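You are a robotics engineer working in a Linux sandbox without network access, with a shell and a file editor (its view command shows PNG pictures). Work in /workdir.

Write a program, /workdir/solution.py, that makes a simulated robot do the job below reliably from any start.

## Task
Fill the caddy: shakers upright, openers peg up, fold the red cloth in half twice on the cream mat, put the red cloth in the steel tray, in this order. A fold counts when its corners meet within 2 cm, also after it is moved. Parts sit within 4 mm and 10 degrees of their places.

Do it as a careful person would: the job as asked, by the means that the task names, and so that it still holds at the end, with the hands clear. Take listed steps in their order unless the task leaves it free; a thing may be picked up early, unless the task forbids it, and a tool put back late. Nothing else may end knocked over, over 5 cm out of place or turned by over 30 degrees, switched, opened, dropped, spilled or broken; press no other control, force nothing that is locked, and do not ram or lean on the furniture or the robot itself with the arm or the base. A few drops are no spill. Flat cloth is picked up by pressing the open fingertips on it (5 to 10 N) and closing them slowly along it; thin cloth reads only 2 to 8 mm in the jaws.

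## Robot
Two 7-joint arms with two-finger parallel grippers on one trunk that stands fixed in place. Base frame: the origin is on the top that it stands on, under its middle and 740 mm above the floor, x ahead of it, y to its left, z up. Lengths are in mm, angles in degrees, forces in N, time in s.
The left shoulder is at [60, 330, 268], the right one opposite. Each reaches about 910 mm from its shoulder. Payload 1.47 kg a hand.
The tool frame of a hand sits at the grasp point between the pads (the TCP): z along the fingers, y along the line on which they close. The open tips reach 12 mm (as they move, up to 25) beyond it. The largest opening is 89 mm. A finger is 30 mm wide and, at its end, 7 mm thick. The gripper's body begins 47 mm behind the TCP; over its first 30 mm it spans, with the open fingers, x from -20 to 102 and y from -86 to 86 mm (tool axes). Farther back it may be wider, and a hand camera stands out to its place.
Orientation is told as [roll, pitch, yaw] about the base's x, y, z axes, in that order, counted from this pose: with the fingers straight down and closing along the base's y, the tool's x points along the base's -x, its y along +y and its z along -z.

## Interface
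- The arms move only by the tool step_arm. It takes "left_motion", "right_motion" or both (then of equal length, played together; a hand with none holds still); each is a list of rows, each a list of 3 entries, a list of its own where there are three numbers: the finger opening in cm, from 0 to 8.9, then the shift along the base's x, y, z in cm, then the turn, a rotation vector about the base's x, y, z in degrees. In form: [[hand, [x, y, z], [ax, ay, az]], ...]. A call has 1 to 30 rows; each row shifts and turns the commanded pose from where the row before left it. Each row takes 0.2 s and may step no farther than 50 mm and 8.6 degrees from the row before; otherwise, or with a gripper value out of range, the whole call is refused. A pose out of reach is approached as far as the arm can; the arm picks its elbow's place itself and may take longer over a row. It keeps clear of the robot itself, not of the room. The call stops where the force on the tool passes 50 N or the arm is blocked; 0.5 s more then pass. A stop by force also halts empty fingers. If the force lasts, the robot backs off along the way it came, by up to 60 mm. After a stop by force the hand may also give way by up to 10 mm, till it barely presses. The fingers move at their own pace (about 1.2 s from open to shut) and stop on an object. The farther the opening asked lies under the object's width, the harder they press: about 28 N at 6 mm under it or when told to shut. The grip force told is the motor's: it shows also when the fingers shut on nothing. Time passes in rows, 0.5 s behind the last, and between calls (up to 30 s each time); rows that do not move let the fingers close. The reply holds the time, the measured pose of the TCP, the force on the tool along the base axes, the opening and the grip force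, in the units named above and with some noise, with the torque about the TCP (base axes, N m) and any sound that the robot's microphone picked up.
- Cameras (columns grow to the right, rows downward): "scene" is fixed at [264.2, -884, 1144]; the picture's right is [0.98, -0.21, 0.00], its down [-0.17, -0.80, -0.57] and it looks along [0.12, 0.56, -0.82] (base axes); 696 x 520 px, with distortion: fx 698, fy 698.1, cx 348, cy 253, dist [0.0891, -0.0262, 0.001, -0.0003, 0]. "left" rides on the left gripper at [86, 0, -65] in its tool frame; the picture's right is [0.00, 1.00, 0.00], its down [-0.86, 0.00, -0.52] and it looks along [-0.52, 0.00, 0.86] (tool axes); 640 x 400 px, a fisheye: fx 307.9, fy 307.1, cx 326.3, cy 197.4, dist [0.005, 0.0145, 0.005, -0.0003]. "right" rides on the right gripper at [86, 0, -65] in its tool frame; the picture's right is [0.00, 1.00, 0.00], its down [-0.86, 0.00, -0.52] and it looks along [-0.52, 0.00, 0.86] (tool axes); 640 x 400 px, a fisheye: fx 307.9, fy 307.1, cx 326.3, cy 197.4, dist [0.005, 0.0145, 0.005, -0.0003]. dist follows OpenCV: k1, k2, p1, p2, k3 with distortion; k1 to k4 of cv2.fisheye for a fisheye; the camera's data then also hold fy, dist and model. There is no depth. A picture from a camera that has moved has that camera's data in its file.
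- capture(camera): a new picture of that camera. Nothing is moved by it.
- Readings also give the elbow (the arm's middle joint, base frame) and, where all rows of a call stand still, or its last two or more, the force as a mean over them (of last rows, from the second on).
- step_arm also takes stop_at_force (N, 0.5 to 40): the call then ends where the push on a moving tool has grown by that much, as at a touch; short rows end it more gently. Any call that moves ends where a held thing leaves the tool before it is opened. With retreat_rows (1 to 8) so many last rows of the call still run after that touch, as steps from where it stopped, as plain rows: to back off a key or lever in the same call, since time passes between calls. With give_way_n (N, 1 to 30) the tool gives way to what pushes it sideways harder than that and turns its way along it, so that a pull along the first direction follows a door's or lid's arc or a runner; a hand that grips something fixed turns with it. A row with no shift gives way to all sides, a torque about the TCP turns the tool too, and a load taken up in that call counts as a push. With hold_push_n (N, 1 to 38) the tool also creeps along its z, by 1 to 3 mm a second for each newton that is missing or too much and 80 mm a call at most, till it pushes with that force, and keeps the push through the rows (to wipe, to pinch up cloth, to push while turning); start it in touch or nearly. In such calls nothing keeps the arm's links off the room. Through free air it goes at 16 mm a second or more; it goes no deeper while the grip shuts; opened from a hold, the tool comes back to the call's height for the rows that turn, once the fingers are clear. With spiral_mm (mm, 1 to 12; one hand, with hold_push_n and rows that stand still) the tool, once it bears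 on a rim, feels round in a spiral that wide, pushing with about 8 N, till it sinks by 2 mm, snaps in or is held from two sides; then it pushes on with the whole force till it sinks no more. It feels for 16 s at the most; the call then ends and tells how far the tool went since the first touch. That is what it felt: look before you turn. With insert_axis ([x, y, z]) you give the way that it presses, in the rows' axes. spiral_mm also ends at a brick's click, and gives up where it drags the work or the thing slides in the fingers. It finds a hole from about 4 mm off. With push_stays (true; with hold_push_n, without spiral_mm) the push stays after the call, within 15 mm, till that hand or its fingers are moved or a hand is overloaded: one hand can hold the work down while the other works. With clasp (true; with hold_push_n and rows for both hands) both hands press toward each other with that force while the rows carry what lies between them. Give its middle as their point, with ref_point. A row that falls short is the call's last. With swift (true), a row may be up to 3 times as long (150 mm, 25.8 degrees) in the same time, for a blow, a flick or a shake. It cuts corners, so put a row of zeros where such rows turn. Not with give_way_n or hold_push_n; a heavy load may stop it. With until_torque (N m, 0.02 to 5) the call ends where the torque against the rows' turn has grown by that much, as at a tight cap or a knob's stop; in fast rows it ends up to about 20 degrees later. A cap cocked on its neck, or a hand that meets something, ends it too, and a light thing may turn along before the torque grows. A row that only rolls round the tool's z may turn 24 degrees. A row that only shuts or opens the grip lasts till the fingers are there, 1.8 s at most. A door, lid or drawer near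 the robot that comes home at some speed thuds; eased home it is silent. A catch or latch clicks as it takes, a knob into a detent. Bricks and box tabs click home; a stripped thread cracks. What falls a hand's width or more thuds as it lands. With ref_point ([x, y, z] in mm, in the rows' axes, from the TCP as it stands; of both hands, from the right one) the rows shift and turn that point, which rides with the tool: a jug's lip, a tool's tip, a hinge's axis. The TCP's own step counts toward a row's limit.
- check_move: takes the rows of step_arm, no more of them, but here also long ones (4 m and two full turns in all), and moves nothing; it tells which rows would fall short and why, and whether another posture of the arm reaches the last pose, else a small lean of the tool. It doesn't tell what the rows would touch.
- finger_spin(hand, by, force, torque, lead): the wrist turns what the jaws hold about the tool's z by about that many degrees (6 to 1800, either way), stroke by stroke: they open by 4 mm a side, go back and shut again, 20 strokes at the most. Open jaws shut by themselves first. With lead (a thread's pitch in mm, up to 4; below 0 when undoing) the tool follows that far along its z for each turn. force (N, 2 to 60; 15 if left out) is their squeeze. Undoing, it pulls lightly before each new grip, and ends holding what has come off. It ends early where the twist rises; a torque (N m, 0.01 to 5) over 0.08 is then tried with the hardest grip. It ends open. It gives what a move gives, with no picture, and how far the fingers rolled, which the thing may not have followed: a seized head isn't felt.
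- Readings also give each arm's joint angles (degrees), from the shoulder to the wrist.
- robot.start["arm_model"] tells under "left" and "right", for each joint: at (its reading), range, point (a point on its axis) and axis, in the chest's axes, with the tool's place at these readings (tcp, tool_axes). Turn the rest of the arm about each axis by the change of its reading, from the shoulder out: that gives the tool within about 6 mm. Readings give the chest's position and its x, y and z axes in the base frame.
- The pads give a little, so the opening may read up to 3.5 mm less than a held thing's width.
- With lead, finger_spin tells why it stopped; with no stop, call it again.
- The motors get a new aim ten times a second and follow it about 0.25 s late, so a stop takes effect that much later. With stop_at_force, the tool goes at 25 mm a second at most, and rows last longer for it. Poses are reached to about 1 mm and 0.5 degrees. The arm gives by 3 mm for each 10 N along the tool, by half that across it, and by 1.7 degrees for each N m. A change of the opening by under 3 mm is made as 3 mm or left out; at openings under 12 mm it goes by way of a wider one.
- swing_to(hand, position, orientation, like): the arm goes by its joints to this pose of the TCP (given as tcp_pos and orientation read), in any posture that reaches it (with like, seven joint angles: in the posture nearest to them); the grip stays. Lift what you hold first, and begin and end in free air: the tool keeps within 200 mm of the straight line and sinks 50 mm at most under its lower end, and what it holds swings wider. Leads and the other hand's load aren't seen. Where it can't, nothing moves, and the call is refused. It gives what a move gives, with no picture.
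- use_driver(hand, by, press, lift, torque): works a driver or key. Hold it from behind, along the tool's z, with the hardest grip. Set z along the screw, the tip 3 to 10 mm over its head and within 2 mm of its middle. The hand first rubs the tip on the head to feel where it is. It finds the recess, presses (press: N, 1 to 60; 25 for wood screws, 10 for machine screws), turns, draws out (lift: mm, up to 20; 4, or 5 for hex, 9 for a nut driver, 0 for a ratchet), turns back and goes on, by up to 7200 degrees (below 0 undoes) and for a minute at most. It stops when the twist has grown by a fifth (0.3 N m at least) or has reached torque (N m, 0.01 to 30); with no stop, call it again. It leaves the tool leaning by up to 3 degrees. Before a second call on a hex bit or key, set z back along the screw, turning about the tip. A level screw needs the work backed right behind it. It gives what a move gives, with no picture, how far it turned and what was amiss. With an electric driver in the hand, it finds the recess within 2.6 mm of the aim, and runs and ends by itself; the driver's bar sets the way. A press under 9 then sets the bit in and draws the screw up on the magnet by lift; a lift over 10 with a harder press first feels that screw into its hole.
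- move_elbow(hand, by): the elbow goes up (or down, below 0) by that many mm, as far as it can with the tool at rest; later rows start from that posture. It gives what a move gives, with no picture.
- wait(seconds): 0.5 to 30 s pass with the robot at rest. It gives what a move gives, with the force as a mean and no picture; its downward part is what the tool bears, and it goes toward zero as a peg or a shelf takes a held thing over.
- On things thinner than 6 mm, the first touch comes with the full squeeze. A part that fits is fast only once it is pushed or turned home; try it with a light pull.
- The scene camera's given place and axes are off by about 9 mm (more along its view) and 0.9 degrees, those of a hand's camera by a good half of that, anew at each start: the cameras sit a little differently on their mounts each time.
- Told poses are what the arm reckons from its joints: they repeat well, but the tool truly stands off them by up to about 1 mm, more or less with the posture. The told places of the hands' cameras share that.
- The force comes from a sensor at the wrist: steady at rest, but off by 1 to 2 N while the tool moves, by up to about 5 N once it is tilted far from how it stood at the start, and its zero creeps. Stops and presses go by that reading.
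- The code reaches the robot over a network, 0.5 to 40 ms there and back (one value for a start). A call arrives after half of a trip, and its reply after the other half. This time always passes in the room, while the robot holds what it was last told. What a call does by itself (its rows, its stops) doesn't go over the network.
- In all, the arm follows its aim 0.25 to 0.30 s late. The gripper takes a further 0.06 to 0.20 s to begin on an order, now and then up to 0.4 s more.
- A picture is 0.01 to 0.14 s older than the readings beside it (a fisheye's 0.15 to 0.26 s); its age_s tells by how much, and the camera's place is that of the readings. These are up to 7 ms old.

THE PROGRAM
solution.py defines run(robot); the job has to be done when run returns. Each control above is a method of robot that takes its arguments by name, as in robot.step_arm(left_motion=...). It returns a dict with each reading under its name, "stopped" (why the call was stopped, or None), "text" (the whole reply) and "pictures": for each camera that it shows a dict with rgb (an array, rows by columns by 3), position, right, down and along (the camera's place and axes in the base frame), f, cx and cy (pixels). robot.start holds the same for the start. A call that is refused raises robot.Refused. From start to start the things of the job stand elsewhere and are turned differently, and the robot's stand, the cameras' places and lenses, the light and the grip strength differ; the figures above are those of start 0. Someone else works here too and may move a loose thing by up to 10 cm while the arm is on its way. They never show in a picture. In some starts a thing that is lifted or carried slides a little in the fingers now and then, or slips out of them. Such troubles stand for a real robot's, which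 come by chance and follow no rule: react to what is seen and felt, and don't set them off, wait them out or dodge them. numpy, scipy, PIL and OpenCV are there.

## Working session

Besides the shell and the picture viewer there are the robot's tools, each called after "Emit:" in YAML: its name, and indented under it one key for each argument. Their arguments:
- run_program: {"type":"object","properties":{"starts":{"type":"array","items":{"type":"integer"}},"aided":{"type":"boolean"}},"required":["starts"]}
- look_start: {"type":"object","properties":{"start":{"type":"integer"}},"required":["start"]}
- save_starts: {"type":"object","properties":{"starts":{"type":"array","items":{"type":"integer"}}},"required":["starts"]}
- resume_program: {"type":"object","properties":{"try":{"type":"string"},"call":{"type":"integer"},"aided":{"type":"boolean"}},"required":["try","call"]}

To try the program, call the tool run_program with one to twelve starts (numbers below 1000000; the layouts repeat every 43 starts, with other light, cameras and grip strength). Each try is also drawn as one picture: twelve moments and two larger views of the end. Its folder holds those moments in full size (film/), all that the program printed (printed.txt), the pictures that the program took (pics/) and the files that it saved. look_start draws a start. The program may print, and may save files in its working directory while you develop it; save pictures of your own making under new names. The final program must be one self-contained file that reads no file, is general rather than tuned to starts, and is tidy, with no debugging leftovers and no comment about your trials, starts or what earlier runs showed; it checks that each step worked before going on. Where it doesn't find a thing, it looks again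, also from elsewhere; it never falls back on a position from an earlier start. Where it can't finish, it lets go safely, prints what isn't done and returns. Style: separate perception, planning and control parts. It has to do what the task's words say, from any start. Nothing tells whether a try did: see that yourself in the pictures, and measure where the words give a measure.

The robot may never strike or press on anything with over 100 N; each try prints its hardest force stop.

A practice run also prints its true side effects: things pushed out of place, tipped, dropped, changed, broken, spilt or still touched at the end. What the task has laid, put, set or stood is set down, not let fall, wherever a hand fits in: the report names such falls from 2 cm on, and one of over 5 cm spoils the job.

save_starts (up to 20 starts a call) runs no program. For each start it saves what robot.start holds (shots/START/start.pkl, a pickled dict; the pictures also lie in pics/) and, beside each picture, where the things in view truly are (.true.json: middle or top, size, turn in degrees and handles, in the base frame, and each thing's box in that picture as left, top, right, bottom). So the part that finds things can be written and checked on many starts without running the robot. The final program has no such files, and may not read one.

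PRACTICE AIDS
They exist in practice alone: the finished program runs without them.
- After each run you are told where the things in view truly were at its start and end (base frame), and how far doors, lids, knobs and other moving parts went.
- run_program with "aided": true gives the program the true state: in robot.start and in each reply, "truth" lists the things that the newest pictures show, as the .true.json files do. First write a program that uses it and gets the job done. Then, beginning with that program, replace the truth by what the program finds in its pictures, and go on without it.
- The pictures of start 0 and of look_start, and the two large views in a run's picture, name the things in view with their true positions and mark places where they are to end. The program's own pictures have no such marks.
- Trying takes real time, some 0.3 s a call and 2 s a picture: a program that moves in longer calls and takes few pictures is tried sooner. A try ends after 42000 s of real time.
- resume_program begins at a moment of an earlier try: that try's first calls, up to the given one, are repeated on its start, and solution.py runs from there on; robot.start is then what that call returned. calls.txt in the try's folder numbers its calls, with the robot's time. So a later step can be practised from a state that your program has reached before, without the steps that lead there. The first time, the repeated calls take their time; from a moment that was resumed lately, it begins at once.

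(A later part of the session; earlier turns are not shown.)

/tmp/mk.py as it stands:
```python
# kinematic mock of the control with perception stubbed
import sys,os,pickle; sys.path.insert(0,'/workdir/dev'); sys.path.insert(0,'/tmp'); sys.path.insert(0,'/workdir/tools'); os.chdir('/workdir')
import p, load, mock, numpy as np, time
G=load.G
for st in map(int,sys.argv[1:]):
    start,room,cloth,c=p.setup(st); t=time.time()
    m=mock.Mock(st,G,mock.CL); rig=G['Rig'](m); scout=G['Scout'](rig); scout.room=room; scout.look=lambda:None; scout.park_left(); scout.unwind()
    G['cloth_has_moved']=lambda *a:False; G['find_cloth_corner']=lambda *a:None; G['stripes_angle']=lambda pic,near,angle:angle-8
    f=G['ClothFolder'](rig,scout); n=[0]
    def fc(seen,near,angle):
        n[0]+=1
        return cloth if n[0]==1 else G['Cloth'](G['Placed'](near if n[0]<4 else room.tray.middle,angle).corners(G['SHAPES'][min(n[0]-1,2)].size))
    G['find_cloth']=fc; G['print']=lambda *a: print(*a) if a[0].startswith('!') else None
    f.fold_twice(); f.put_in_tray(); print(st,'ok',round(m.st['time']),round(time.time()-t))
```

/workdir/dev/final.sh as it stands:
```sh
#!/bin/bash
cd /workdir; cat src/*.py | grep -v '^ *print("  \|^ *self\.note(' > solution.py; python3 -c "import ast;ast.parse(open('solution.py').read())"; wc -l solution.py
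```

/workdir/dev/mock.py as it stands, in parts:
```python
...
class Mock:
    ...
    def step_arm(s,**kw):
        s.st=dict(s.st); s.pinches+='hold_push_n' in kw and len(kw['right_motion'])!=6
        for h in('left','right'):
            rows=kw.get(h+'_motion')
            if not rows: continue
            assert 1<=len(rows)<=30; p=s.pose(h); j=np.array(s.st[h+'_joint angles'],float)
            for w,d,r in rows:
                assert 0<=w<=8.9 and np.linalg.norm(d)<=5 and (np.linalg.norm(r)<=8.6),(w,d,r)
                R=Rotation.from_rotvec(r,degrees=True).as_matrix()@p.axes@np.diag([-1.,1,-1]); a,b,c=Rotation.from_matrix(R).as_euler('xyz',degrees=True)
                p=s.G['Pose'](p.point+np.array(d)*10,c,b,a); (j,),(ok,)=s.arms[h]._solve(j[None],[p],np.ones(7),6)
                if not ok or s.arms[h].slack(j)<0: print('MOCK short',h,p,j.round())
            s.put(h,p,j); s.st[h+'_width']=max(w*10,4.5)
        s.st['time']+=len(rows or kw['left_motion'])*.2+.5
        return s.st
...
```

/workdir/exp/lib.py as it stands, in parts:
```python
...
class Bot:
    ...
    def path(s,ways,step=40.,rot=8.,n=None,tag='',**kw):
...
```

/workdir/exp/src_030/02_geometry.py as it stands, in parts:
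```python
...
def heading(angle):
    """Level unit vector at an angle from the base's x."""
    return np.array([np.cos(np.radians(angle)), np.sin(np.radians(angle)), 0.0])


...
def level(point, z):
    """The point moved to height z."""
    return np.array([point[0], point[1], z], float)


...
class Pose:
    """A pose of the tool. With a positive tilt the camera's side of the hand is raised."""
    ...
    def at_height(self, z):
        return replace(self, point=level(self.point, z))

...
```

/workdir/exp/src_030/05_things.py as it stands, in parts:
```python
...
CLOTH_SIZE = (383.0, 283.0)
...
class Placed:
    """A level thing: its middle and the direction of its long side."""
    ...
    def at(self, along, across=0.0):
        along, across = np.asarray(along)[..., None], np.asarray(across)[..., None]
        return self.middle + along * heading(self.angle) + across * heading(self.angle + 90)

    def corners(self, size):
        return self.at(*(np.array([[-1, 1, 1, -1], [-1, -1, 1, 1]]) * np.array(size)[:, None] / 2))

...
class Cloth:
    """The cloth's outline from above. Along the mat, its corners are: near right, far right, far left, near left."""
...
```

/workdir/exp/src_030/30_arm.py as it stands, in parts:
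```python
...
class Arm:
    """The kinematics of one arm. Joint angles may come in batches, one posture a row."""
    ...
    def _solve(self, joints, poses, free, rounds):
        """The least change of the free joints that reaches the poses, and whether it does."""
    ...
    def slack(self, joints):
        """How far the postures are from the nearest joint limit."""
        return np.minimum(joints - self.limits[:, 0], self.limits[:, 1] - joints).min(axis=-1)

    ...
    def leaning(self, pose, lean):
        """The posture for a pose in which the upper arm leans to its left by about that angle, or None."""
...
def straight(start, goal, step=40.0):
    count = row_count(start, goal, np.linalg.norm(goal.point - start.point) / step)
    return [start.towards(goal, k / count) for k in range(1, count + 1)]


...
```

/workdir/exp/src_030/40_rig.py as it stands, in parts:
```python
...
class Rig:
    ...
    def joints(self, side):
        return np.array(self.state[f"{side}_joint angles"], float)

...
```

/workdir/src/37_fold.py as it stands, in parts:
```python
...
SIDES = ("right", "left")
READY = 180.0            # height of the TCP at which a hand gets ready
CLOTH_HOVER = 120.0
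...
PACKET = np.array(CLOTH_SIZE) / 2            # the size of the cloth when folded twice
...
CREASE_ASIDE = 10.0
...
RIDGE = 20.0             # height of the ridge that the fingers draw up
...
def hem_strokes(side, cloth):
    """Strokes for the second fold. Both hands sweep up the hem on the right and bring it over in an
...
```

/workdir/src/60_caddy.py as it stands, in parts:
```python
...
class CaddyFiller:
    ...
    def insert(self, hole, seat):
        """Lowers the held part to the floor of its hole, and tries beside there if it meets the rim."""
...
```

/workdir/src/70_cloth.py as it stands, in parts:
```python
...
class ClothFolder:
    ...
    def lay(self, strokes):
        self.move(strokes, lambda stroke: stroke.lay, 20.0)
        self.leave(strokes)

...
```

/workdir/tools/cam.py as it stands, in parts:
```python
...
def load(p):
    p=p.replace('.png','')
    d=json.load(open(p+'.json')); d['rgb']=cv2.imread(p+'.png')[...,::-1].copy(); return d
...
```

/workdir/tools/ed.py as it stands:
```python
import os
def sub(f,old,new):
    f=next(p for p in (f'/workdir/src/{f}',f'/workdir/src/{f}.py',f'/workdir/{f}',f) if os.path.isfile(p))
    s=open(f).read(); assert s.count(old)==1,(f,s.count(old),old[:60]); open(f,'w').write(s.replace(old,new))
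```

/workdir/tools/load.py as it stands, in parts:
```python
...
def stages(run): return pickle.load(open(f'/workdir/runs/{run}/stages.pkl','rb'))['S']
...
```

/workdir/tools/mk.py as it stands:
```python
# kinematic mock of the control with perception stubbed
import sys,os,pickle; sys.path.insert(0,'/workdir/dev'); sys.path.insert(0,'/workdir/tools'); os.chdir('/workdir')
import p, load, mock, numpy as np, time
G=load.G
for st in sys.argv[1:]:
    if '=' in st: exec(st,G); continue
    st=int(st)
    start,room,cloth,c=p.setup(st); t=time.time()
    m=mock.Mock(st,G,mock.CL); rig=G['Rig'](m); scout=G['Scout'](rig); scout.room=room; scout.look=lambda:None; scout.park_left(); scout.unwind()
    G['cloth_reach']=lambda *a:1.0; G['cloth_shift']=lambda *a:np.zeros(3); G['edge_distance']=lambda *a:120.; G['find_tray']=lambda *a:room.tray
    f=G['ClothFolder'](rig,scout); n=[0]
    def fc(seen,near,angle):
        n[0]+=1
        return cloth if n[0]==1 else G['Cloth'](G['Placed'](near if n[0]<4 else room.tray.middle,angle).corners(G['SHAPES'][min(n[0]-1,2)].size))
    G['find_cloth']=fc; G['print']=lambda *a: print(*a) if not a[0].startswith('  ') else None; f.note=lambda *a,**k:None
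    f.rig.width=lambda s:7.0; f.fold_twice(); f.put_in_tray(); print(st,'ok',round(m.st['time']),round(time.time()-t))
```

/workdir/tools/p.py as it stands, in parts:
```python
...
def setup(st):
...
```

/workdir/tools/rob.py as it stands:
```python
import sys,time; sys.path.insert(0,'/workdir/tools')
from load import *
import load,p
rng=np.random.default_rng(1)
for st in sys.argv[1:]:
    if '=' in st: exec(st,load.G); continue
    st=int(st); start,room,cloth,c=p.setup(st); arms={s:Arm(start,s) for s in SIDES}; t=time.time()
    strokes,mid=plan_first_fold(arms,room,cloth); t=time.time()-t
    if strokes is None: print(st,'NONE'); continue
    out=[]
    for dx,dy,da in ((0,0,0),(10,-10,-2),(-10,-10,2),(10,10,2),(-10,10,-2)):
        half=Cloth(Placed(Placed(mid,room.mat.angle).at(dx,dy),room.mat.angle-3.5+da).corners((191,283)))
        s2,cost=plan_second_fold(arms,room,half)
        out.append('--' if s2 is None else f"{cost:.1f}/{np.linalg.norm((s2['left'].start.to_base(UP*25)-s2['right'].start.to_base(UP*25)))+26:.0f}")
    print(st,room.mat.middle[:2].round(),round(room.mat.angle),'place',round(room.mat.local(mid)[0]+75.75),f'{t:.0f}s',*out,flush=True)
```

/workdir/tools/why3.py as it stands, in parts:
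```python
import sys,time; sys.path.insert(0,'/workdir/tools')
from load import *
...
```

```bash
cd /workdir; cat > tools/why4.py <<'E'
import sys,time; sys.path.insert(0,'/workdir/tools')
from load import *
import load,p
start,room,cloth,c=p.setup(int(sys.argv[1])); arms={s:Arm(start,s) for s in SIDES}; arm=arms['right']
print(arm.limits.tolist())
goal=replace(room.mat, middle=room.mat.at(float(sys.argv[2]), CREASE_ASIDE))
half=Cloth(Placed(goal.at(RIDGE - PACKET[0] / 2), goal.angle - 3.5).corners((PACKET[0], CLOTH_SIZE[1])))
s=next(hem_strokes('right',half)); print(s.start,s.lay[-1])
for lean in (0,15,-15,30,-30,45,-45,-55):
    j=arm.leaning(s.start,lean); print(lean,j.round())
    ready = Pose(level(s.start.point + heading(room.mat.angle-90)*60, READY), s.start.yaw + arm.sense * (j[6] - np.clip(j[6], -100, 100)))
    for name,P in(('back',[s.start, s.start.at_height(CLOTH_HOVER), ready]),('on',[s.start,*s.carry,*s.lay,*s.leave])):
        k=j; o=''
        for a,b in zip(P,P[1:]):
            for q in straight(a,b):
                (k,),(r,)=arm._solve(k[None],[q],np.ones(7),4)
            o+=' '+str(k[[0,1,2,4,6]].round().astype(int).tolist()).replace(' ','')
        print('    ',name,o)
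E
python3 tools/why4.py 13 180; grep -h 'step_arm\|swing' runs/029_start56/out.txt | grep ' | ' | cut -c1-40,200-420 | sed -n '8,30p' | sed 's/ o\[.*j\[/ j[/' | head -0; python3 - <<'E'
import pickle,numpy as np
L=pickle.load(open('/workdir/runs/029_start56/log.pkl','rb')); S=pickle.load(open('/workdir/runs/029_start56/stages.pkl','rb'))['S']
i=[k for k,s in enumerate(S) if s['tag']=='pat'][0]; n1=S[i]['n']; n0=[s for s in S[:i] if s['tag']=='pre'][-1]['n']
for n,name,kw,r in L:
    if n0-6<=n<=n1+3 and name!='capture': print(n,name,np.round(r['right_tcp_pos']),np.round(r['right_joint angles']))
E
```

```text
[[-175.0, 175.0], [-116.0, 118.0], [-175.0, 175.0], [-3.0, 181.0], [-175.0, 175.0], [-95.0, 178.0], [-175.0, 175.0]]
Pose(point=array([383.3699998 , -21.72667721,  35.93910126]), yaw=np.float64(41.5), tilt=np.float64(0.0), roll=np.float64(3.999999999999996)) Pose(point=array([217.71753599, 156.45440975,  39.14814566]), yaw=np.float64(41.5), tilt=np.float64(0.0), roll=np.float64(-14.999999999999996))
0 [ 43.  15.   0. 134.   8.  31. 174.]
     back  [43,4,-1,6,176] [38,0,-2,0,100]
     on  [50,8,0,0,189] [52,5,2,0,193] [58,8,5,-8,206] [63,13,7,-14,216] [67,20,7,-18,223] [69,27,7,-20,228] [70,29,7,-20,229] [63,26,13,-9,220] [61,16,16,-5,218]
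15 [ 86.  21. -43. 132.  33.  36. 157.]
     back  [96,8,-54,14,170] [91,0,-55,0,118]
     on  [102,13,-52,15,177] [107,9,-54,10,185] [113,12,-52,5,197] [115,20,-49,6,202] [116,27,-46,7,205] [114,34,-42,12,206] [113,37,-40,14,206] [107,31,-34,25,197] [112,20,-40,16,203]
-15 [  -2.   21.   43.  133.  -20.   33. -166.]
     back  [-12,8,55,-3,-177] [-14,0,50,0,-120]
     on  [0,12,50,-14,-161] [1,9,53,-10,-160] [11,13,53,-20,-145] [22,21,51,-30,-132] [31,28,48,-36,-124] [37,35,44,-41,-118] [39,38,43,-43,-117] [30,37,49,-39,-120] [23,27,59,-27,-127]
30 [105.  34. -63. 130.  51.  45. 144.]
     back  [119,25,-81,37,154] [125,13,-92,16,118]
     on  [123,30,-76,39,160] [131,29,-81,36,166] [136,34,-81,34,176] [136,41,-76,33,182] [134,46,-71,34,187] [131,51,-65,37,189] [130,53,-63,39,189] [128,45,-59,49,182] [135,36,-70,39,188]
-30 [ -21.   34.   62.  131.  -42.   40. -150.]
     back  [-36,26,81,-29,-158] [-53,10,92,-12,-126]
     on  [-21,26,73,-35,-146] [-21,24,78,-30,-145] [-5,23,72,-33,-136] [12,28,64,-38,-126] [23,33,58,-43,-120] [30,40,53,-48,-115] [33,43,52,-50,-113] [24,43,57,-47,-115] [17,34,68,-36,-121]
45 [113.  48. -74. 128.  64.  57. 137.]
     back  [122,43,-88,53,143] [121,34,-95,38,109]
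     on  [128,46,-84,56,150] [133,46,-88,53,155] [138,51,-88,49,165] [139,55,-85,48,173] [138,60,-81,48,178] [136,63,-75,51,181] [135,65,-73,53,182] [135,57,-71,63,175] [140,50,-82,53,179]
-45 [ -29.   48.   73.  129.  -58.   51. -140.]
     back  [-38,43,88,-47,-145] [-49,32,94,-36,-118]
     on  [-27,41,82,-51,-135] [-25,40,86,-47,-133] [-10,36,82,-46,-127] [5,37,74,-47,-120] [18,40,67,-50,-116] [25,46,61,-54,-111] [28,48,59,-56,-110] [19,50,64,-55,-111] [13,42,76,-45,-116]
-55 [ -32.   57.   78.  128.  -66.   59. -136.]
     back  [-38,53,91,-55,-140] [-47,43,97,-46,-115]
     on  [-28,51,86,-60,-130] [-25,50,89,-56,-128] [-12,45,86,-54,-122] [3,44,79,-54,-116] [14,46,73,-56,-113] [22,51,67,-60,-109] [24,53,65,-61,-107] [16,56,70,-61,-108] [11,49,81,-52,-112]
452 swing_to [442. -47. 180.] [ -32.   11.   71.  120.  -13.   57. -124.]
453 step_arm [442. -47. 180.] [ -31.   11.   71.  120.  -13.   57. -124.]
454 swing_to [442. -47. 180.] [ -31.   11.   71.  120.  -13.   57. -124.]
455 swing_to [442. -47. 180.] [ -31.   11.   71.  120.  -13.   57. -124.]
456 step_arm [399.  -4.  75.] [ -20.   31.   65.  125.  -34.   46. -158.]
458 step_arm [401.  -9.  37.] [ -16.   35.   58.  127.  -40.   41. -155.]
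459 step_arm [386.   8.  31.] [ -12.   35.   57.  126.  -41.   40. -151.]
460 step_arm [386.   8.  31.] [ -12.   35.   57.  126.  -41.   40. -151.]
461 step_arm [381.  11.  56.] [ -15.   32.   62.  127.  -37.   43. -152.]
463 step_arm [254. 140. 102.] [  25.   34.   56.  108.  -44.   69. -123.]
465 step_arm [225. 168.  39.] [  34.   44.   50.  104.  -50.   66. -117.]
467 step_arm [225. 167.  40.] [  34.   44.   50.  104.  -50.   66. -117.]
468 step_arm [200. 188.  44.] [  26.   44.   56.  110.  -46.   52. -119.]
469 step_arm [199. 188.  34.] [  27.   45.   54.  110.  -48.   51. -118.]
471 step_arm [198. 187. 143.] [  20.   35.   65.  107.  -36.   62. -125.]
472 step_arm [442. -47. 180.] [ -36.   15.   76.  120.  -18.   58. -120.]
473 swing_to [442. -47. 180.] [  -1.    5.   38.  120.   -4.   56. -131.]
```

```bash
cd /workdir; python3 - <<'E'
import sys; sys.path.insert(0,'tools')
from ed import sub
sub('37_fold','''    if abs(path[0, 2]) > 90:     # the same postures with the shoulder's joints the other way round, as the arm arrives
        path[:, :3] = path[:, :3] * (1, -1, 1) + np.copysign(180, path[0, 2]) * np.array([1, 0, -1])
''','''    # The same postures with the shoulder's joints the other way round may be easier to get into.
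    twin = path * (1, -1, 1, 1, 1, 1, 1) + np.copysign(180, path[0, 2]) * np.array([1, 0, -1, 0, 0, 0, 0])
    path = max((path, twin), key=lambda joints: (abs(joints[0, 2]) < 108, arm.slack(joints).min()))
''')
sub('37_fold','ELBOW_LEANS = (0, 15, -15, 30, -30, 45, -45, -55)','ELBOW_LEANS = (0, 15, -15, -23, 30, -30, 45, -45, -55)')
E
(python3 tools/rob.py 0 2 5 14 22 4 > /tmp/a.txt &  python3 tools/rob.py 9 13 23 24 26 40 > /tmp/b.txt; wait); cat /tmp/a.txt /tmp/b.txt
```

```text
0 [429.  30.] 0 place 120 8s 2.5/180 2.5/180 1.6/180 2.5/180 2.5/180
2 [429. -20.] 0 place 120 8s 1.5/180 1.5/180 1.5/180 1.5/180 2.3/180
5 [379. -20.] 0 place 120 8s 1.5/180 1.5/180 1.5/180 1.5/180 1.5/180
14 [379.  30.] 0 place 120 7s 2.1/180 2.5/180 1.5/180 1.9/180 2.5/180
22 [429. -70.] 0 place 90 13s 1.5/180 8.0/160 1.5/180 1.6/180 1.5/180
4 [353. -29.] 45 place 120 7s 2.5/180 2.5/180 2.8/180 2.5/180 2.5/180
9 [282. -29.] 45 place 150 13s 3.2/180 3.0/180 2.9/180 3.6/180 3.3/180
13 [282.  42.] 45 place 180 26s 3.0/180 2.5/180 3.2/180 3.0/180 3.0/180
23 [282.  42.] 45 place 180 24s 3.0/180 2.5/180 3.2/180 3.0/180 3.0/180
24 [282.  42.] 45 place 180 25s 3.0/180 2.5/180 3.2/180 3.0/180 3.0/180
26 [282.  42.] 45 place 180 24s 3.0/180 2.5/180 3.2/180 3.0/180 3.0/180
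40 [282.  42.] 45 place 180 24s 3.0/180 2.5/180 3.2/180 3.0/180 3.0/180
```

```bash
cd /workdir; (python3 tools/mk.py 4 22 0 > /tmp/a.txt 2>&1 &  python3 tools/mk.py 13 9 > /tmp/b.txt 2>&1; wait); tail -n 5 /tmp/a.txt /tmp/b.txt; dev/final.sh; cp solution.py exp/final_031.py; python3 -c "print([1032+l for l in (13,24,4,10,19,29,6,18,35,8,15,31)])"
```

```text
==> /tmp/a.txt <==
4 ok 121 16
22 ok 116 23
0 ok 111 18

==> /tmp/b.txt <==
13 ok 111 33
MOCK short right Pose(point=array([ 370.91437276, -111.55041173,  120.        ]), yaw=np.float64(45.00000000000002), tilt=np.float64(0.0), roll=np.float64(4.000000000000005)) [ 102.  -19.  -69.  143.  -19.   46. -177.]
9 ok 121 24
2090 solution.py
[1045, 1056, 1036, 1042, 1051, 1061, 1038, 1050, 1067, 1040, 1047, 1063]
```

```bash
cd /workdir; grep -n -B12 -A3 'MOCK short' dev/mock.py | cut -c1-200; sed -i "s/print('MOCK short'/print('MOCK short',[f.name for f in __import__('traceback').extract_stack()][-7:-3]/" dev/mock.py; python3 tools/mk.py 9 | cut -c1-120; python3 tools/why4.py 9 150 | sed -n 3,17p
```

```text
13-    def put(s,h,p,j):
14-        s.st[h+'_tcp_pos']=p.point.round(1).tolist(); s.st[h+'_orientation']=[round(float(x),1) for x in(p.roll,p.tilt,p.yaw)]; s.st[h+'_joint angles']=j.round(1).tolist()
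15-    def step_arm(s,**kw):
16-        s.st=dict(s.st); s.pinches+='hold_push_n' in kw and len(kw['right_motion'])!=6
17-        for h in('left','right'):
18-            rows=kw.get(h+'_motion')
19-            if not rows: continue
20-            assert 1<=len(rows)<=30; p=s.pose(h); j=np.array(s.st[h+'_joint angles'],float)
21-            for w,d,r in rows:
22-                assert 0<=w<=8.9 and np.linalg.norm(d)<=5 and (np.linalg.norm(r)<=8.6),(w,d,r)
23-                R=Rotation.from_rotvec(r,degrees=True).as_matrix()@p.axes@np.diag([-1.,1,-1]); a,b,c=Rotation.from_matrix(R).as_euler('xyz',degrees=True)
24-                p=s.G['Pose'](p.point+np.array(d)*10,c,b,a); (j,),(ok,)=s.arms[h]._solve(j[None],[p],np.ones(7),6)
25:                if not ok or s.arms[h].slack(j)<0: print('MOCK short',h,p,j.round())
26-            s.put(h,p,j); s.st[h+'_width']=max(w*10,4.5)
27-        s.st['time']+=len(rows or kw['left_motion'])*.2+.5
28-        return s.st
MOCK short ['repeat', 'withdraw', 'move', 'move'] right Pose(point=array([ 370.91437276, -111.55041173,  120.        ]),
9 ok 121 23
0 [ 35.   5.  -0. 149.   9.  27. 165.]
     back  [34,-9,-1,6,168] [36,-13,-9,-2,102]
     on  [40,-6,3,1,181] [42,-10,6,2,186] [45,-9,14,-5,201] [48,-3,19,-12,214] [50,4,23,-19,224] [52,13,23,-24,232] [53,17,22,-27,235] [47,14,28,-12,222] [43,-1,32,1,213]
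15 [107.  16. -69. 147.  36.  33. 145.]
     back  [149,19,-116,29,150] [155,20,-131,18,106]
     on  [153,18,-108,27,162] [161,24,-113,31,163] [163,30,-106,29,174] [160,33,-96,28,183] [155,36,-85,28,188] [147,39,-73,32,190] [144,40,-69,35,190] [142,30,-66,44,182] [166,22,-94,28,192]
-15 [ -40.   16.   70.  148.  -23.   29. -172.]
     back  [-83,19,116,-18,-174] [-104,19,133,-16,-110]
     on  [-75,13,117,-19,-164] [-76,17,124,-21,-157] [-72,13,131,-20,-148] [-67,4,135,-16,-143] [-64,-5,137,-12,-141] [-65,-15,140,-4,-143] [-66,-19,142,-1,-144] [-72,-14,148,14,-157] [-68,1,143,-1,-146]
30 [116.  30. -78. 145.  54.  43. 133.]
     back  [137,32,-105,43,140] [140,28,-118,29,109]
     on  [143,34,-99,46,148] [151,38,-105,45,152] [157,44,-102,44,163] [157,48,-96,43,171] [156,52,-89,43,177] [152,54,-80,48,179] [150,55,-76,50,180] [150,46,-76,60,172] [162,42,-95,47,179]
-30 [ -49.   30.   78.  146.  -46.   37. -155.]
     back  [-70,33,105,-36,-160] [-88,27,119,-27,-118]
     on  [-60,26,101,-38,-150] [-61,28,110,-35,-147] [-54,20,114,-31,-139] [-43,7,110,-22,-139] [-37,-11,109,-3,-148] [-46,-23,121,10,-153] [-49,-26,125,13,-155] [-55,-18,132,25,-165] [-42,2,117,-3,-144]
```

Emit:
run_program:
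  starts: [1045,1056,1036,1042,1051,1061,1038,1050,1067,1040,1047,1063]

```text
start 1045: the program ran to its end; ended at 408 s after 196 calls; force stops 0; side effects: none; picture: runs/031_start1045/film.png
truly, at the start (base frame, mm): stall caddy middle [468.0, -302.0, 16.0], turned 45.0 degrees; salt shaker middle [402.0, -210.0, 37.0], turned -121.0 degrees; peg opener middle [309.0, -224.0, 9.0], turned -45.0 degrees; mint shaker middle [304.0, -319.0, 37.0], turned 150.0 degrees; peg opener middle [377.0, -152.0, 9.0], turned -54.0 degrees; spice shaker middle [480.0, -178.0, 37.0], turned 49.0 degrees; red cloth middle [297.0, 48.0, 5.0], its own corners [[55.0, 10.0, 5.0], [258.0, -186.0, 6.0], [528.0, 84.0, 5.0], [326.0, 281.0, 5.0]], 100% lying open; cream mat top [282.0, 42.0, 4.0], turned -45.0 degrees; tray top [645.0, -20.0, 4.0], turned 42.0 degrees; steel tray middle [645.0, -20.0, 10.0], turned 42.0 degrees
truly, at the end (base frame, mm): stall caddy middle [468.0, -302.0, 16.0], turned 45.0 degrees; salt shaker middle [397.0, -374.0, 43.0], turned -125.0 degrees; peg opener middle [499.0, -270.0, 47.0], turned 67.0 degrees; mint shaker middle [465.0, -306.0, 43.0], turned 153.0 degrees; peg opener middle [432.0, -337.0, 47.0], turned 67.0 degrees; spice shaker middle [538.0, -235.0, 43.0], turned 45.0 degrees; red cloth middle [661.0, -17.0, 9.0], its own corners [[546.0, -47.0, 6.0], [551.0, -54.0, 16.0], [565.0, -48.0, 20.0], [555.0, -42.0, 5.0]], 26% lying open; cream mat top [282.0, 42.0, 4.0], turned -45.0 degrees; tray top [645.0, -20.0, 4.0], turned 42.0 degrees; steel tray middle [645.0, -20.0, 10.0], turned 42.0 degrees
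Looking again, because the spice shaker has moved.
Done: the caddy is filled and the cloth lies folded in the tray.

start 1056: the program ran to its end; ended at 462 s after 219 calls; force stops 0; side effects: none; picture: runs/031_start1056/film.png
truly, at the start (base frame, mm): stall caddy middle [484.0, -286.0, 16.0], turned 43.0 degrees; salt shaker middle [406.0, -201.0, 37.0], turned -21.0 degrees; peg opener middle [326.0, -256.0, 9.0], turned -32.0 degrees; mint shaker middle [209.0, -331.0, 37.0], turned -79.0 degrees; peg opener middle [426.0, -97.0, 9.0], turned -49.0 degrees; spice shaker middle [493.0, -158.0, 37.0], turned -35.0 degrees; red cloth middle [302.0, 53.0, 5.0], its own corners [[59.0, 21.0, 5.0], [257.0, -180.0, 6.0], [534.0, 84.0, 5.0], [337.0, 285.0, 5.0]], 100% lying open; cream mat top [282.0, 42.0, 4.0], turned -45.0 degrees; tray top [630.0, -14.0, 4.0], turned 50.0 degrees; steel tray middle [630.0, -14.0, 10.0], turned 50.0 degrees
truly, at the end (base frame, mm): stall caddy middle [484.0, -287.0, 16.0], turned 43.0 degrees; salt shaker middle [410.0, -356.0, 43.0], turned -30.0 degrees; peg opener middle [515.0, -257.0, 47.0], turned 65.0 degrees; mint shaker middle [481.0, -290.0, 43.0], turned -76.0 degrees; peg opener middle [448.0, -321.0, 47.0], turned 65.0 degrees; spice shaker middle [555.0, -221.0, 43.0], turned -43.0 degrees; red cloth middle [647.0, -15.0, 9.0], its own corners [[541.0, -40.0, 5.0], [526.0, -45.0, 9.0], [541.0, -40.0, 13.0], [550.0, -35.0, 5.0]], 28% lying open; cream mat top [282.0, 42.0, 4.0], turned -45.0 degrees; tray top [630.0, -14.0, 4.0], turned 50.0 degrees; steel tray middle [630.0, -14.0, 10.0], turned 50.0 degrees
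Looking again, because the opener has moved.
Trying again, because the fingers caught one layer only.
Done: the caddy is filled and the cloth lies folded in the tray.

start 1036: the program ran to its end; ended at 433 s after 206 calls; force stops 0; side effects: none; picture: runs/031_start1036/film.png
truly, at the start (base frame, mm): stall caddy middle [479.0, -384.0, 16.0], turned 43.0 degrees; salt shaker middle [402.0, -335.0, 37.0], turned 124.0 degrees; peg opener middle [371.0, -293.0, 9.0], turned -46.0 degrees; mint shaker middle [524.0, -204.0, 37.0], turned -132.0 degrees; peg opener middle [462.0, -198.0, 9.0], turned -44.0 degrees; spice shaker middle [288.0, -362.0, 37.0], turned -140.0 degrees; red cloth middle [354.0, -28.0, 5.0], its own corners [[110.0, -61.0, 5.0], [309.0, -262.0, 6.0], [586.0, 3.0, 5.0], [388.0, 204.0, 5.0]], 100% lying open; cream mat top [353.0, -29.0, 4.0], turned -45.0 degrees; tray top [697.0, -90.0, 4.0], turned 45.0 degrees; steel tray middle [697.0, -90.0, 10.0], turned 45.0 degrees
truly, at the end (base frame, mm): stall caddy middle [479.0, -384.0, 16.0], turned 43.0 degrees; salt shaker middle [406.0, -452.0, 43.0], turned 116.0 degrees; peg opener middle [442.0, -419.0, 47.0], turned 65.0 degrees; mint shaker middle [476.0, -386.0, 43.0], turned -140.0 degrees; peg opener middle [512.0, -355.0, 47.0], turned 66.0 degrees; spice shaker middle [551.0, -317.0, 43.0], turned -138.0 degrees; red cloth middle [706.0, -73.0, 9.0], its own corners [[594.0, -75.0, 5.0], [586.0, -85.0, 5.0], [601.0, -104.0, 23.0], [606.0, -57.0, 6.0]], 28% lying open; cream mat top [353.0, -29.0, 4.0], turned -45.0 degrees; tray top [697.0, -90.0, 4.0], turned 45.0 degrees; steel tray middle [697.0, -90.0, 10.0], turned 45.0 degrees
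Trying again, because the fingers caught one layer only.
Done: the caddy is filled and the cloth lies folded in the tray.

start 1042: the program ran to its end; ended at 419 s after 203 calls; force stops 0; side effects: none; picture: runs/031_start1042/film.png
truly, at the start (base frame, mm): stall caddy middle [515.0, -387.0, 16.0], turned 51.0 degrees; salt shaker middle [370.0, -387.0, 37.0], turned 104.0 degrees; peg opener middle [398.0, -297.0, 9.0], turned -40.0 degrees; mint shaker middle [439.0, -331.0, 37.0], turned -22.0 degrees; peg opener middle [462.0, -198.0, 9.0], turned -44.0 degrees; spice shaker middle [518.0, -229.0, 37.0], turned -24.0 degrees; red cloth middle [366.0, -27.0, 5.0], its own corners [[123.0, -52.0, 5.0], [315.0, -259.0, 6.0], [599.0, -3.0, 5.0], [407.0, 204.0, 5.0]], 100% lying open; cream mat top [353.0, -29.0, 4.0], turned -45.0 degrees; tray top [714.0, -100.0, 4.0], turned 46.0 degrees; steel tray middle [714.0, -100.0, 10.0], turned 46.0 degrees
truly, at the end (base frame, mm): stall caddy middle [516.0, -388.0, 16.0], turned 50.0 degrees; salt shaker middle [452.0, -467.0, 43.0], turned 104.0 degrees; peg opener middle [544.0, -353.0, 47.0], turned 63.0 degrees; mint shaker middle [514.0, -392.0, 43.0], turned -21.0 degrees; peg opener middle [484.0, -425.0, 47.0], turned 63.0 degrees; spice shaker middle [579.0, -314.0, 43.0], turned -24.0 degrees; red cloth middle [727.0, -111.0, 10.0], its own corners [[619.0, -157.0, 6.0], [623.0, -164.0, 14.0], [635.0, -159.0, 19.0], [628.0, -150.0, 5.0]], 26% lying open; cream mat top [353.0, -29.0, 4.0], turned -45.0 degrees; tray top [714.0, -100.0, 4.0], turned 46.0 degrees; steel tray middle [714.0, -100.0, 10.0], turned 46.0 degrees
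Looking again, because the opener has moved.
Done: the caddy is filled and the cloth lies folded in the tray.

start 1051: the program ran to its end; ended at 366 s after 172 calls; force stops 0; side effects: none; picture: runs/031_start1051/film.png
truly, at the start (base frame, mm): stall caddy middle [470.0, -344.0, 16.0], turned 45.0 degrees; salt shaker middle [326.0, -472.0, 37.0], turned -8.0 degrees; peg opener middle [325.0, -336.0, 9.0], turned -59.0 degrees; mint shaker middle [176.0, -394.0, 37.0], turned -17.0 degrees; peg opener middle [419.0, -179.0, 9.0], turned -39.0 degrees; spice shaker middle [414.0, -280.0, 37.0], turned -105.0 degrees; red cloth middle [275.0, -45.0, 5.0], its own corners [[33.0, -81.0, 5.0], [234.0, -279.0, 6.0], [507.0, -10.0, 5.0], [305.0, 188.0, 5.0]], 100% lying open; cream mat top [282.0, -29.0, 4.0], turned -45.0 degrees; tray top [626.0, -91.0, 4.0], turned 45.0 degrees; steel tray middle [626.0, -91.0, 10.0], turned 45.0 degrees
truly, at the end (base frame, mm): stall caddy middle [469.0, -344.0, 16.0], turned 45.0 degrees; salt shaker middle [397.0, -415.0, 43.0], turned -3.0 degrees; peg opener middle [432.0, -378.0, 47.0], turned 67.0 degrees; mint shaker middle [467.0, -347.0, 43.0], turned 7.0 degrees; peg opener middle [499.0, -313.0, 47.0], turned 67.0 degrees; spice shaker middle [538.0, -275.0, 43.0], turned -110.0 degrees; red cloth middle [638.0, -76.0, 10.0], its own corners [[524.0, -96.0, 7.0], [524.0, -102.0, 13.0], [539.0, -99.0, 20.0], [532.0, -93.0, 5.0]], 26% lying open; cream mat top [282.0, -29.0, 4.0], turned -45.0 degrees; tray top [626.0, -91.0, 4.0], turned 45.0 degrees; steel tray middle [626.0, -91.0, 10.0], turned 45.0 degrees
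Done: the caddy is filled and the cloth lies folded in the tray.

start 1061: the program ran to its end; ended at 352 s after 171 calls; force stops 0; side effects: none; picture: runs/031_start1061/film.png
truly, at the start (base frame, mm): stall caddy middle [307.0, -428.0, 16.0], turned 179.0 degrees; salt shaker middle [186.0, -348.0, 37.0], turned 63.0 degrees; peg opener middle [239.0, -272.0, 9.0], turned -101.0 degrees; mint shaker middle [325.0, -332.0, 37.0], turned 68.0 degrees; peg opener middle [370.0, -273.0, 9.0], turned -92.0 degrees; spice shaker middle [402.0, -336.0, 37.0], turned 138.0 degrees; red cloth middle [444.0, -81.0, 5.0], its own corners [[250.0, 68.0, 5.0], [247.0, -214.0, 6.0], [630.0, -224.0, 5.0], [633.0, 58.0, 5.0]], 100% lying open; cream mat top [429.0, -70.0, 4.0], turned -90.0 degrees; tray top [610.0, -357.0, 4.0], turned 5.0 degrees
truly, at the end (base frame, mm): stall caddy middle [307.0, -428.0, 16.0], turned 179.0 degrees; salt shaker middle [406.0, -428.0, 43.0], turned 22.0 degrees; peg opener middle [357.0, -427.0, 47.0], turned 22.0 degrees; mint shaker middle [311.0, -427.0, 43.0], turned 48.0 degrees; peg opener middle [264.0, -427.0, 47.0], turned 22.0 degrees; spice shaker middle [208.0, -426.0, 43.0], turned 107.0 degrees; red cloth middle [622.0, -356.0, 9.0], its own corners [[526.0, -296.0, 6.0], [520.0, -287.0, 13.0], [533.0, -294.0, 17.0], [536.0, -300.0, 5.0]], 29% lying open; cream mat top [429.0, -70.0, 4.0], turned -90.0 degrees; tray top [610.0, -357.0, 4.0], turned 5.0 degrees; steel tray middle [610.0, -357.0, 10.0], turned 5.0 degrees
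Done: the caddy is filled and the cloth lies folded in the tray.

start 1038: the program ran to its end; ended at 348 s after 174 calls; force stops 0; side effects: none; picture: runs/031_start1038/film.png
truly, at the start (base frame, mm): stall caddy middle [262.0, -405.0, 16.0], turned 177.0 degrees; salt shaker middle [196.0, -304.0, 37.0], turned 40.0 degrees; peg opener middle [279.0, -235.0, 9.0], turned -71.0 degrees; mint shaker middle [290.0, -309.0, 37.0], turned 117.0 degrees; peg opener middle [448.0, -225.0, 9.0], turned -94.0 degrees; spice shaker middle [448.0, -294.0, 37.0], turned -125.0 degrees; red cloth middle [410.0, -15.0, 5.0], its own corners [[213.0, 131.0, 5.0], [215.0, -151.0, 6.0], [598.0, -155.0, 5.0], [596.0, 128.0, 5.0]], 100% lying open; cream mat top [429.0, -20.0, 4.0], turned -90.0 degrees; tray top [642.0, -319.0, 4.0], turned 0.0 degrees; steel tray middle [642.0, -319.0, 10.0], turned 0.0 degrees
truly, at the end (base frame, mm): stall caddy middle [262.0, -405.0, 16.0], turned 177.0 degrees; salt shaker middle [362.0, -410.0, 43.0], turned 18.0 degrees; peg opener middle [311.0, -406.0, 47.0], turned 20.0 degrees; mint shaker middle [265.0, -404.0, 43.0], turned 105.0 degrees; peg opener middle [219.0, -401.0, 47.0], turned 29.0 degrees; spice shaker middle [164.0, -399.0, 43.0], turned -157.0 degrees; red cloth middle [650.0, -327.0, 9.0], its own corners [[555.0, -271.0, 6.0], [543.0, -270.0, 12.0], [551.0, -279.0, 19.0], [563.0, -274.0, 5.0]], 28% lying open; cream mat top [429.0, -20.0, 4.0], turned -90.0 degrees; tray top [642.0, -319.0, 4.0], turned 0.0 degrees; steel tray middle [642.0, -319.0, 10.0], turned 0.0 degrees
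Done: the caddy is filled and the cloth lies folded in the tray.

start 1050: the program ran to its end; ended at 421 s after 207 calls; force stops 0; side effects: none; picture: runs/031_start1050/film.png
truly, at the start (base frame, mm): stall caddy middle [290.0, -371.0, 16.0], turned -1.0 degrees; salt shaker middle [65.0, -128.0, 37.0], turned -85.0 degrees; peg opener middle [177.0, -217.0, 9.0], turned -113.0 degrees; mint shaker middle [281.0, -280.0, 37.0], turned -23.0 degrees; peg opener middle [329.0, -226.0, 9.0], turned -93.0 degrees; spice shaker middle [379.0, -291.0, 37.0], turned -70.0 degrees; red cloth middle [390.0, -28.0, 5.0], its own corners [[195.0, 121.0, 5.0], [193.0, -162.0, 6.0], [576.0, -170.0, 5.0], [578.0, 112.0, 5.0]], 100% lying open; cream mat top [379.0, -20.0, 4.0], turned -90.0 degrees; tray top [579.0, -307.0, 4.0], turned 0.0 degrees; steel tray middle [579.0, -307.0, 10.0], turned 0.0 degrees
truly, at the end (base frame, mm): stall caddy middle [290.0, -371.0, 16.0], turned -1.0 degrees; salt shaker middle [191.0, -371.0, 43.0], turned -135.0 degrees; peg opener middle [240.0, -371.0, 47.0], turned 22.0 degrees; mint shaker middle [286.0, -372.0, 43.0], turned -65.0 degrees; peg opener middle [334.0, -371.0, 47.0], turned 22.0 degrees; spice shaker middle [389.0, -373.0, 43.0], turned -70.0 degrees; red cloth middle [578.0, -320.0, 8.0], its own corners [[469.0, -274.0, 6.0], [467.0, -281.0, 13.0], [478.0, -290.0, 22.0], [479.0, -277.0, 5.0]], 27% lying open; cream mat top [379.0, -20.0, 4.0], turned -90.0 degrees; tray top [579.0, -307.0, 4.0], turned 0.0 degrees; steel tray middle [579.0, -307.0, 10.0], turned 0.0 degrees
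Looking again, because there is no clear way for the opener.
Done: the caddy is filled and the cloth lies folded in the tray.

start 1067: the program ran to its end; ended at 405 s after 199 calls; force stops 0; side effects: none; picture: runs/031_start1067/film.png
truly, at the start (base frame, mm): stall caddy middle [288.0, -335.0, 16.0], turned -4.0 degrees; salt shaker middle [203.0, -244.0, 37.0], turned 178.0 degrees; peg opener middle [209.0, -194.0, 9.0], turned -89.0 degrees; mint shaker middle [135.0, -206.0, 37.0], turned 175.0 degrees; peg opener middle [324.0, -166.0, 9.0], turned -88.0 degrees; spice shaker middle [328.0, -222.0, 37.0], turned -91.0 degrees; red cloth middle [366.0, 32.0, 5.0], its own corners [[171.0, 180.0, 5.0], [169.0, -102.0, 6.0], [552.0, -110.0, 5.0], [554.0, 172.0, 5.0]], 100% lying open; cream mat top [379.0, 30.0, 4.0], turned -90.0 degrees; tray top [579.0, -257.0, 4.0], turned 0.0 degrees; steel tray middle [579.0, -257.0, 10.0], turned 0.0 degrees
truly, at the end (base frame, mm): stall caddy middle [287.0, -334.0, 16.0], turned -4.0 degrees; salt shaker middle [186.0, -327.0, 43.0], turned 133.0 degrees; peg opener middle [237.0, -329.0, 47.0], turned 18.0 degrees; mint shaker middle [283.0, -333.0, 43.0], turned 121.0 degrees; peg opener middle [331.0, -337.0, 47.0], turned -72.0 degrees; spice shaker middle [384.0, -340.0, 43.0], turned -106.0 degrees; red cloth middle [580.0, -266.0, 9.0], its own corners [[470.0, -222.0, 7.0], [469.0, -228.0, 17.0], [487.0, -234.0, 19.0], [478.0, -228.0, 5.0]], 26% lying open; cream mat top [379.0, 30.0, 4.0], turned -90.0 degrees; tray top [579.0, -257.0, 4.0], turned 0.0 degrees; steel tray middle [579.0, -257.0, 10.0], turned 0.0 degrees
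Looking again, because the opener has moved.
Done: the caddy is filled and the cloth lies folded in the tray.

start 1040: the program ran to its end; ended at 445 s after 239 calls; force stops 0; side effects: none; picture: runs/031_start1040/film.png
truly, at the start (base frame, mm): stall caddy middle [325.0, -348.0, 16.0], turned 0.0 degrees; salt shaker middle [176.0, -164.0, 37.0], turned -62.0 degrees; peg opener middle [325.0, -231.0, 9.0], turned -115.0 degrees; mint shaker middle [242.0, -257.0, 37.0], turned -93.0 degrees; peg opener middle [389.0, -168.0, 9.0], turned -86.0 degrees; spice shaker middle [445.0, -231.0, 37.0], turned 64.0 degrees; red cloth middle [430.0, 30.0, 5.0], its own corners [[235.0, 179.0, 5.0], [233.0, -104.0, 6.0], [616.0, -113.0, 5.0], [619.0, 170.0, 5.0]], 100% lying open; cream mat top [429.0, 30.0, 4.0], turned -90.0 degrees; tray top [644.0, -269.0, 4.0], turned -2.0 degrees; steel tray middle [644.0, -269.0, 10.0], turned -2.0 degrees
truly, at the end (base frame, mm): stall caddy middle [324.0, -347.0, 16.0], turned 0.0 degrees; salt shaker middle [225.0, -348.0, 43.0], turned -109.0 degrees; peg opener middle [273.0, -349.0, 47.0], turned -157.0 degrees; mint shaker middle [321.0, -349.0, 43.0], turned -113.0 degrees; peg opener middle [366.0, -346.0, 47.0], turned 23.0 degrees; spice shaker middle [421.0, -349.0, 43.0], turned 63.0 degrees; red cloth middle [656.0, -273.0, 11.0], its own corners [[554.0, -220.0, 7.0], [548.0, -227.0, 14.0], [564.0, -232.0, 20.0], [561.0, -225.0, 5.0]], 26% lying open; cream mat top [429.0, 30.0, 4.0], turned -90.0 degrees; tray top [644.0, -269.0, 4.0], turned -2.0 degrees; steel tray middle [644.0, -269.0, 10.0], turned -2.0 degrees
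Looking again, because a move was stopped: stopped in row 5 (right hand): the held thing left the tool; the commanded pose is now the measured one.
Done: the caddy is filled and the cloth lies folded in the tray.

start 1047: the program ran to its end; ended at 394 s after 196 calls; force stops 0; side effects: none; picture: runs/031_start1047/film.png
truly, at the start (base frame, mm): stall caddy middle [318.0, -345.0, 16.0], turned -2.0 degrees; salt shaker middle [153.0, -249.0, 37.0], turned 119.0 degrees; peg opener middle [290.0, -239.0, 9.0], turned -66.0 degrees; mint shaker middle [165.0, -134.0, 37.0], turned -78.0 degrees; peg opener middle [376.0, -168.0, 9.0], turned -88.0 degrees; spice shaker middle [403.0, -233.0, 37.0], turned -115.0 degrees; red cloth middle [423.0, 33.0, 5.0], its own corners [[221.0, 172.0, 5.0], [233.0, -110.0, 6.0], [616.0, -100.0, 5.0], [604.0, 182.0, 5.0]], 100% lying open; cream mat top [429.0, 30.0, 4.0], turned -90.0 degrees; tray top [637.0, -264.0, 4.0], turned -1.0 degrees; steel tray middle [637.0, -264.0, 10.0], turned -1.0 degrees
truly, at the end (base frame, mm): stall caddy middle [318.0, -345.0, 16.0], turned -2.0 degrees; salt shaker middle [218.0, -343.0, 43.0], turned 77.0 degrees; peg opener middle [269.0, -342.0, 47.0], turned 21.0 degrees; mint shaker middle [315.0, -345.0, 43.0], turned -140.0 degrees; peg opener middle [361.0, -346.0, 47.0], turned 22.0 degrees; spice shaker middle [416.0, -348.0, 43.0], turned -116.0 degrees; red cloth middle [641.0, -274.0, 9.0], its own corners [[530.0, -229.0, 6.0], [529.0, -238.0, 15.0], [547.0, -241.0, 20.0], [540.0, -233.0, 5.0]], 27% lying open; cream mat top [429.0, 30.0, 4.0], turned -90.0 degrees; tray top [637.0, -264.0, 4.0], turned -1.0 degrees; steel tray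 middle [637.0, -264.0, 10.0], turned -1.0 degrees
Looking again, because the opener has moved.
Done: the caddy is filled and the cloth lies folded in the tray.

start 1063: the program ran to its end; ended at 593 s after 294 calls; force stops 0; side effects: none; picture: runs/031_start1063/film.png
truly, at the start (base frame, mm): stall caddy middle [339.0, -325.0, 16.0], turned 0.0 degrees; salt shaker middle [258.0, -244.0, 37.0], turned -84.0 degrees; peg opener middle [343.0, -259.0, 9.0], turned -91.0 degrees; mint shaker middle [158.0, -207.0, 37.0], turned -11.0 degrees; peg opener middle [386.0, -171.0, 9.0], turned -84.0 degrees; spice shaker middle [436.0, -231.0, 37.0], turned -78.0 degrees; red cloth middle [414.0, 28.0, 5.0], its own corners [[219.0, 176.0, 5.0], [218.0, -107.0, 6.0], [601.0, -113.0, 5.0], [602.0, 169.0, 5.0]], 100% lying open; cream mat top [429.0, 30.0, 4.0], turned -90.0 degrees; tray top [629.0, -266.0, 4.0], turned -3.0 degrees; steel tray middle [629.0, -266.0, 10.0], turned -3.0 degrees
truly, at the end (base frame, mm): stall caddy middle [338.0, -324.0, 16.0], turned 0.0 degrees; salt shaker middle [238.0, -322.0, 43.0], turned -102.0 degrees; peg opener middle [343.0, -259.0, 9.0], turned -91.0 degrees; mint shaker middle [333.0, -323.0, 43.0], turned -49.0 degrees; peg opener middle [286.0, -322.0, 47.0], turned 22.0 degrees; spice shaker middle [435.0, -323.0, 43.0], turned -78.0 degrees; red cloth middle [646.0, -261.0, 9.0], its own corners [[548.0, -199.0, 7.0], [550.0, -202.0, 14.0], [555.0, -209.0, 17.0], [551.0, -199.0, 5.0]], 27% lying open; cream mat top [429.0, 30.0, 4.0], turned -90.0 degrees; tray top [629.0, -266.0, 4.0], turned -3.0 degrees; steel tray middle [629.0, -266.0, 10.0], turned -3.0 degrees
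Looking again, because the hand cannot get at the opener.
Looking again, because the hand cannot get at the opener.
Looking again, because the hand cannot get at the opener.
Looking again, because the hand cannot get at the opener.
Looking again, because the hand cannot get at the opener.
Looking again, because the hand cannot get at the opener.
Looking again, because the hand cannot get at the opener.
Looking again, because the hand cannot get at the opener.
Looking again, because the hand cannot get at the opener.
Looking again, because the hand cannot get at the opener.
Looking again, because the hand cannot get at the opener.
Looking again, because the hand cannot get at the opener.
Looking again, because the hand cannot get at the opener.
Looking again, because the hand cannot get at the opener.
Not done: filling the caddy, because not every part got into its hole.
```

```bash
cd /workdir; cat > tools/fin.py <<'E'
# final spreads from pasted own corners: start: [[..]x4]
import sys,numpy as np,itertools
def rep(st,c,ang):
    c=np.array(c,float); a=np.radians(ang); R=np.array([[np.cos(a),-np.sin(a)],[np.sin(a),np.cos(a)]]); d=(c-c[3])[:,:2]@R
    P=list(itertools.combinations(range(4),2))
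    print(st,'2D %.0f 3D %.0f'%(max(np.linalg.norm(c[i,:2]-c[j,:2]) for i,j in P),max(np.linalg.norm(c[i]-c[j]) for i,j in P)),'c0',d[0].round(),'c1',d[1].round(),'c2',d[2].round(),'z',c[:,2])
E
python3 - <<'E'
import sys; sys.path.insert(0,'/workdir/tools')
from fin import rep
for a in [(1045,[[546,-47,6],[551,-54,16],[565,-48,20],[555,-42,5]],45),(1056,[[541,-40,5],[526,-45,9],[541,-40,13],[550,-35,5]],45),(1036,[[594,-75,5],[586,-85,5],[601,-104,23],[606,-57,6]],45),(1042,[[619,-157,6],[623,-164,14],[635,-159,19],[628,-150,5]],50),(1051,[[524,-96,7],[524,-102,13],[539,-99,20],[532,-93,5]],45),(1061,[[526,-296,6],[520,-287,13],[533,-294,17],[536,-300,5]],0),(1038,[[555,-271,6],[543,-270,12],[551,-279,19],[563,-274,5]],0),(1050,[[469,-274,6],[467,-281,13],[478,-290,22],[479,-277,5]],5),(1067,[[470,-222,7],[469,-228,17],[487,-234,19],[478,-228,5]],5),(1040,[[554,-220,7],[548,-227,14],[564,-232,20],[561,-225,5]],0),(1047,[[530,-229,6],[529,-238,15],[547,-241,20],[540,-233,5]],5),(1063,[[548,-199,7],[550,-202,14],[555,-209,17],[551,-199,5]],0)]: rep(*a)
E
ls runs/031_start1063 runs/031_start1063/pics | head -60 | tr '\n' ' '
```

```text
1045 2D 19 3D 24 c0 [-10.   3.] c1 [-11.  -6.] c2 [  3. -11.] z [ 6. 16. 20.  5.]
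1056 2D 26 3D 26 c0 [-10.   3.] c1 [-24.  10.] c2 [-10.   3.] z [ 5.  9. 13.  5.]
1036 2D 47 3D 50 c0 [-21.  -4.] c1 [-34.  -6.] c2 [-37. -30.] z [ 5.  5. 23.  6.]
1042 2D 16 3D 21 c0 [-11.   2.] c1 [-14.  -5.] c2 [ -2. -11.] z [ 6. 14. 19.  5.]
1051 2D 15 3D 20 c0 [-8.  4.] c1 [-12.  -1.] c2 [ 1. -9.] z [ 7. 13. 20.  5.]
1061 2D 21 3D 22 c0 [-10.   4.] c1 [-16.  13.] c2 [-3.  6.] z [ 6. 13. 17.  5.]
1038 2D 20 3D 22 c0 [-8.  3.] c1 [-20.   4.] c2 [-12.  -5.] z [ 6. 12. 19.  5.]
1050 2D 18 3D 24 c0 [-10.   4.] c1 [-12.  -3.] c2 [ -2. -13.] z [ 6. 13. 22.  5.]
1067 2D 21 3D 24 c0 [-7.  7.] c1 [-9.  1.] c2 [ 8. -7.] z [ 7. 17. 19.  5.]
1040 2D 17 3D 20 c0 [-7.  5.] c1 [-13.  -2.] c2 [ 3. -7.] z [ 7. 14. 20.  5.]
1047 2D 21 3D 25 c0 [-10.   5.] c1 [-11.  -4.] c2 [ 6. -9.] z [ 6. 15. 20.  5.]
1063 2D 12 3D 16 c0 [-3.  0.] c1 [-1. -3.] c2 [  4. -10.] z [ 7. 14. 17.  5.]
runs/031_start1063: calls.txt film film.png pics printed.txt solution.py  runs/031_start1063/pics: 000_left.json 000_left.png 000_right.json 000_right.png 000_scene.json 000_scene.png 008_right.json 008_right.png 013_right.json 013_right.png 016_right.json 016_right.png 018_right.json 018_right.png 022_right.json 022_right.png 025_right.json 025_right.png 027_right.json 027_right.png 032_right.json 032_right.png 045_right.json 045_right.png 047_right.json 047_right.png 053_right.json 053_right.png 065_right.json 065_right.png 067_right.json 067_right.png 072_right.json 072_right.png 083_right.json 083_right.png 085_right.json 085_right.png 090_right.json 090_right.png 101_right.json 101_right.png 106_right.json 106_right.png 111_right.json 111_right.png 113_right.json 113_right.png 116_right.json 116_right.png 119_right.json 
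```

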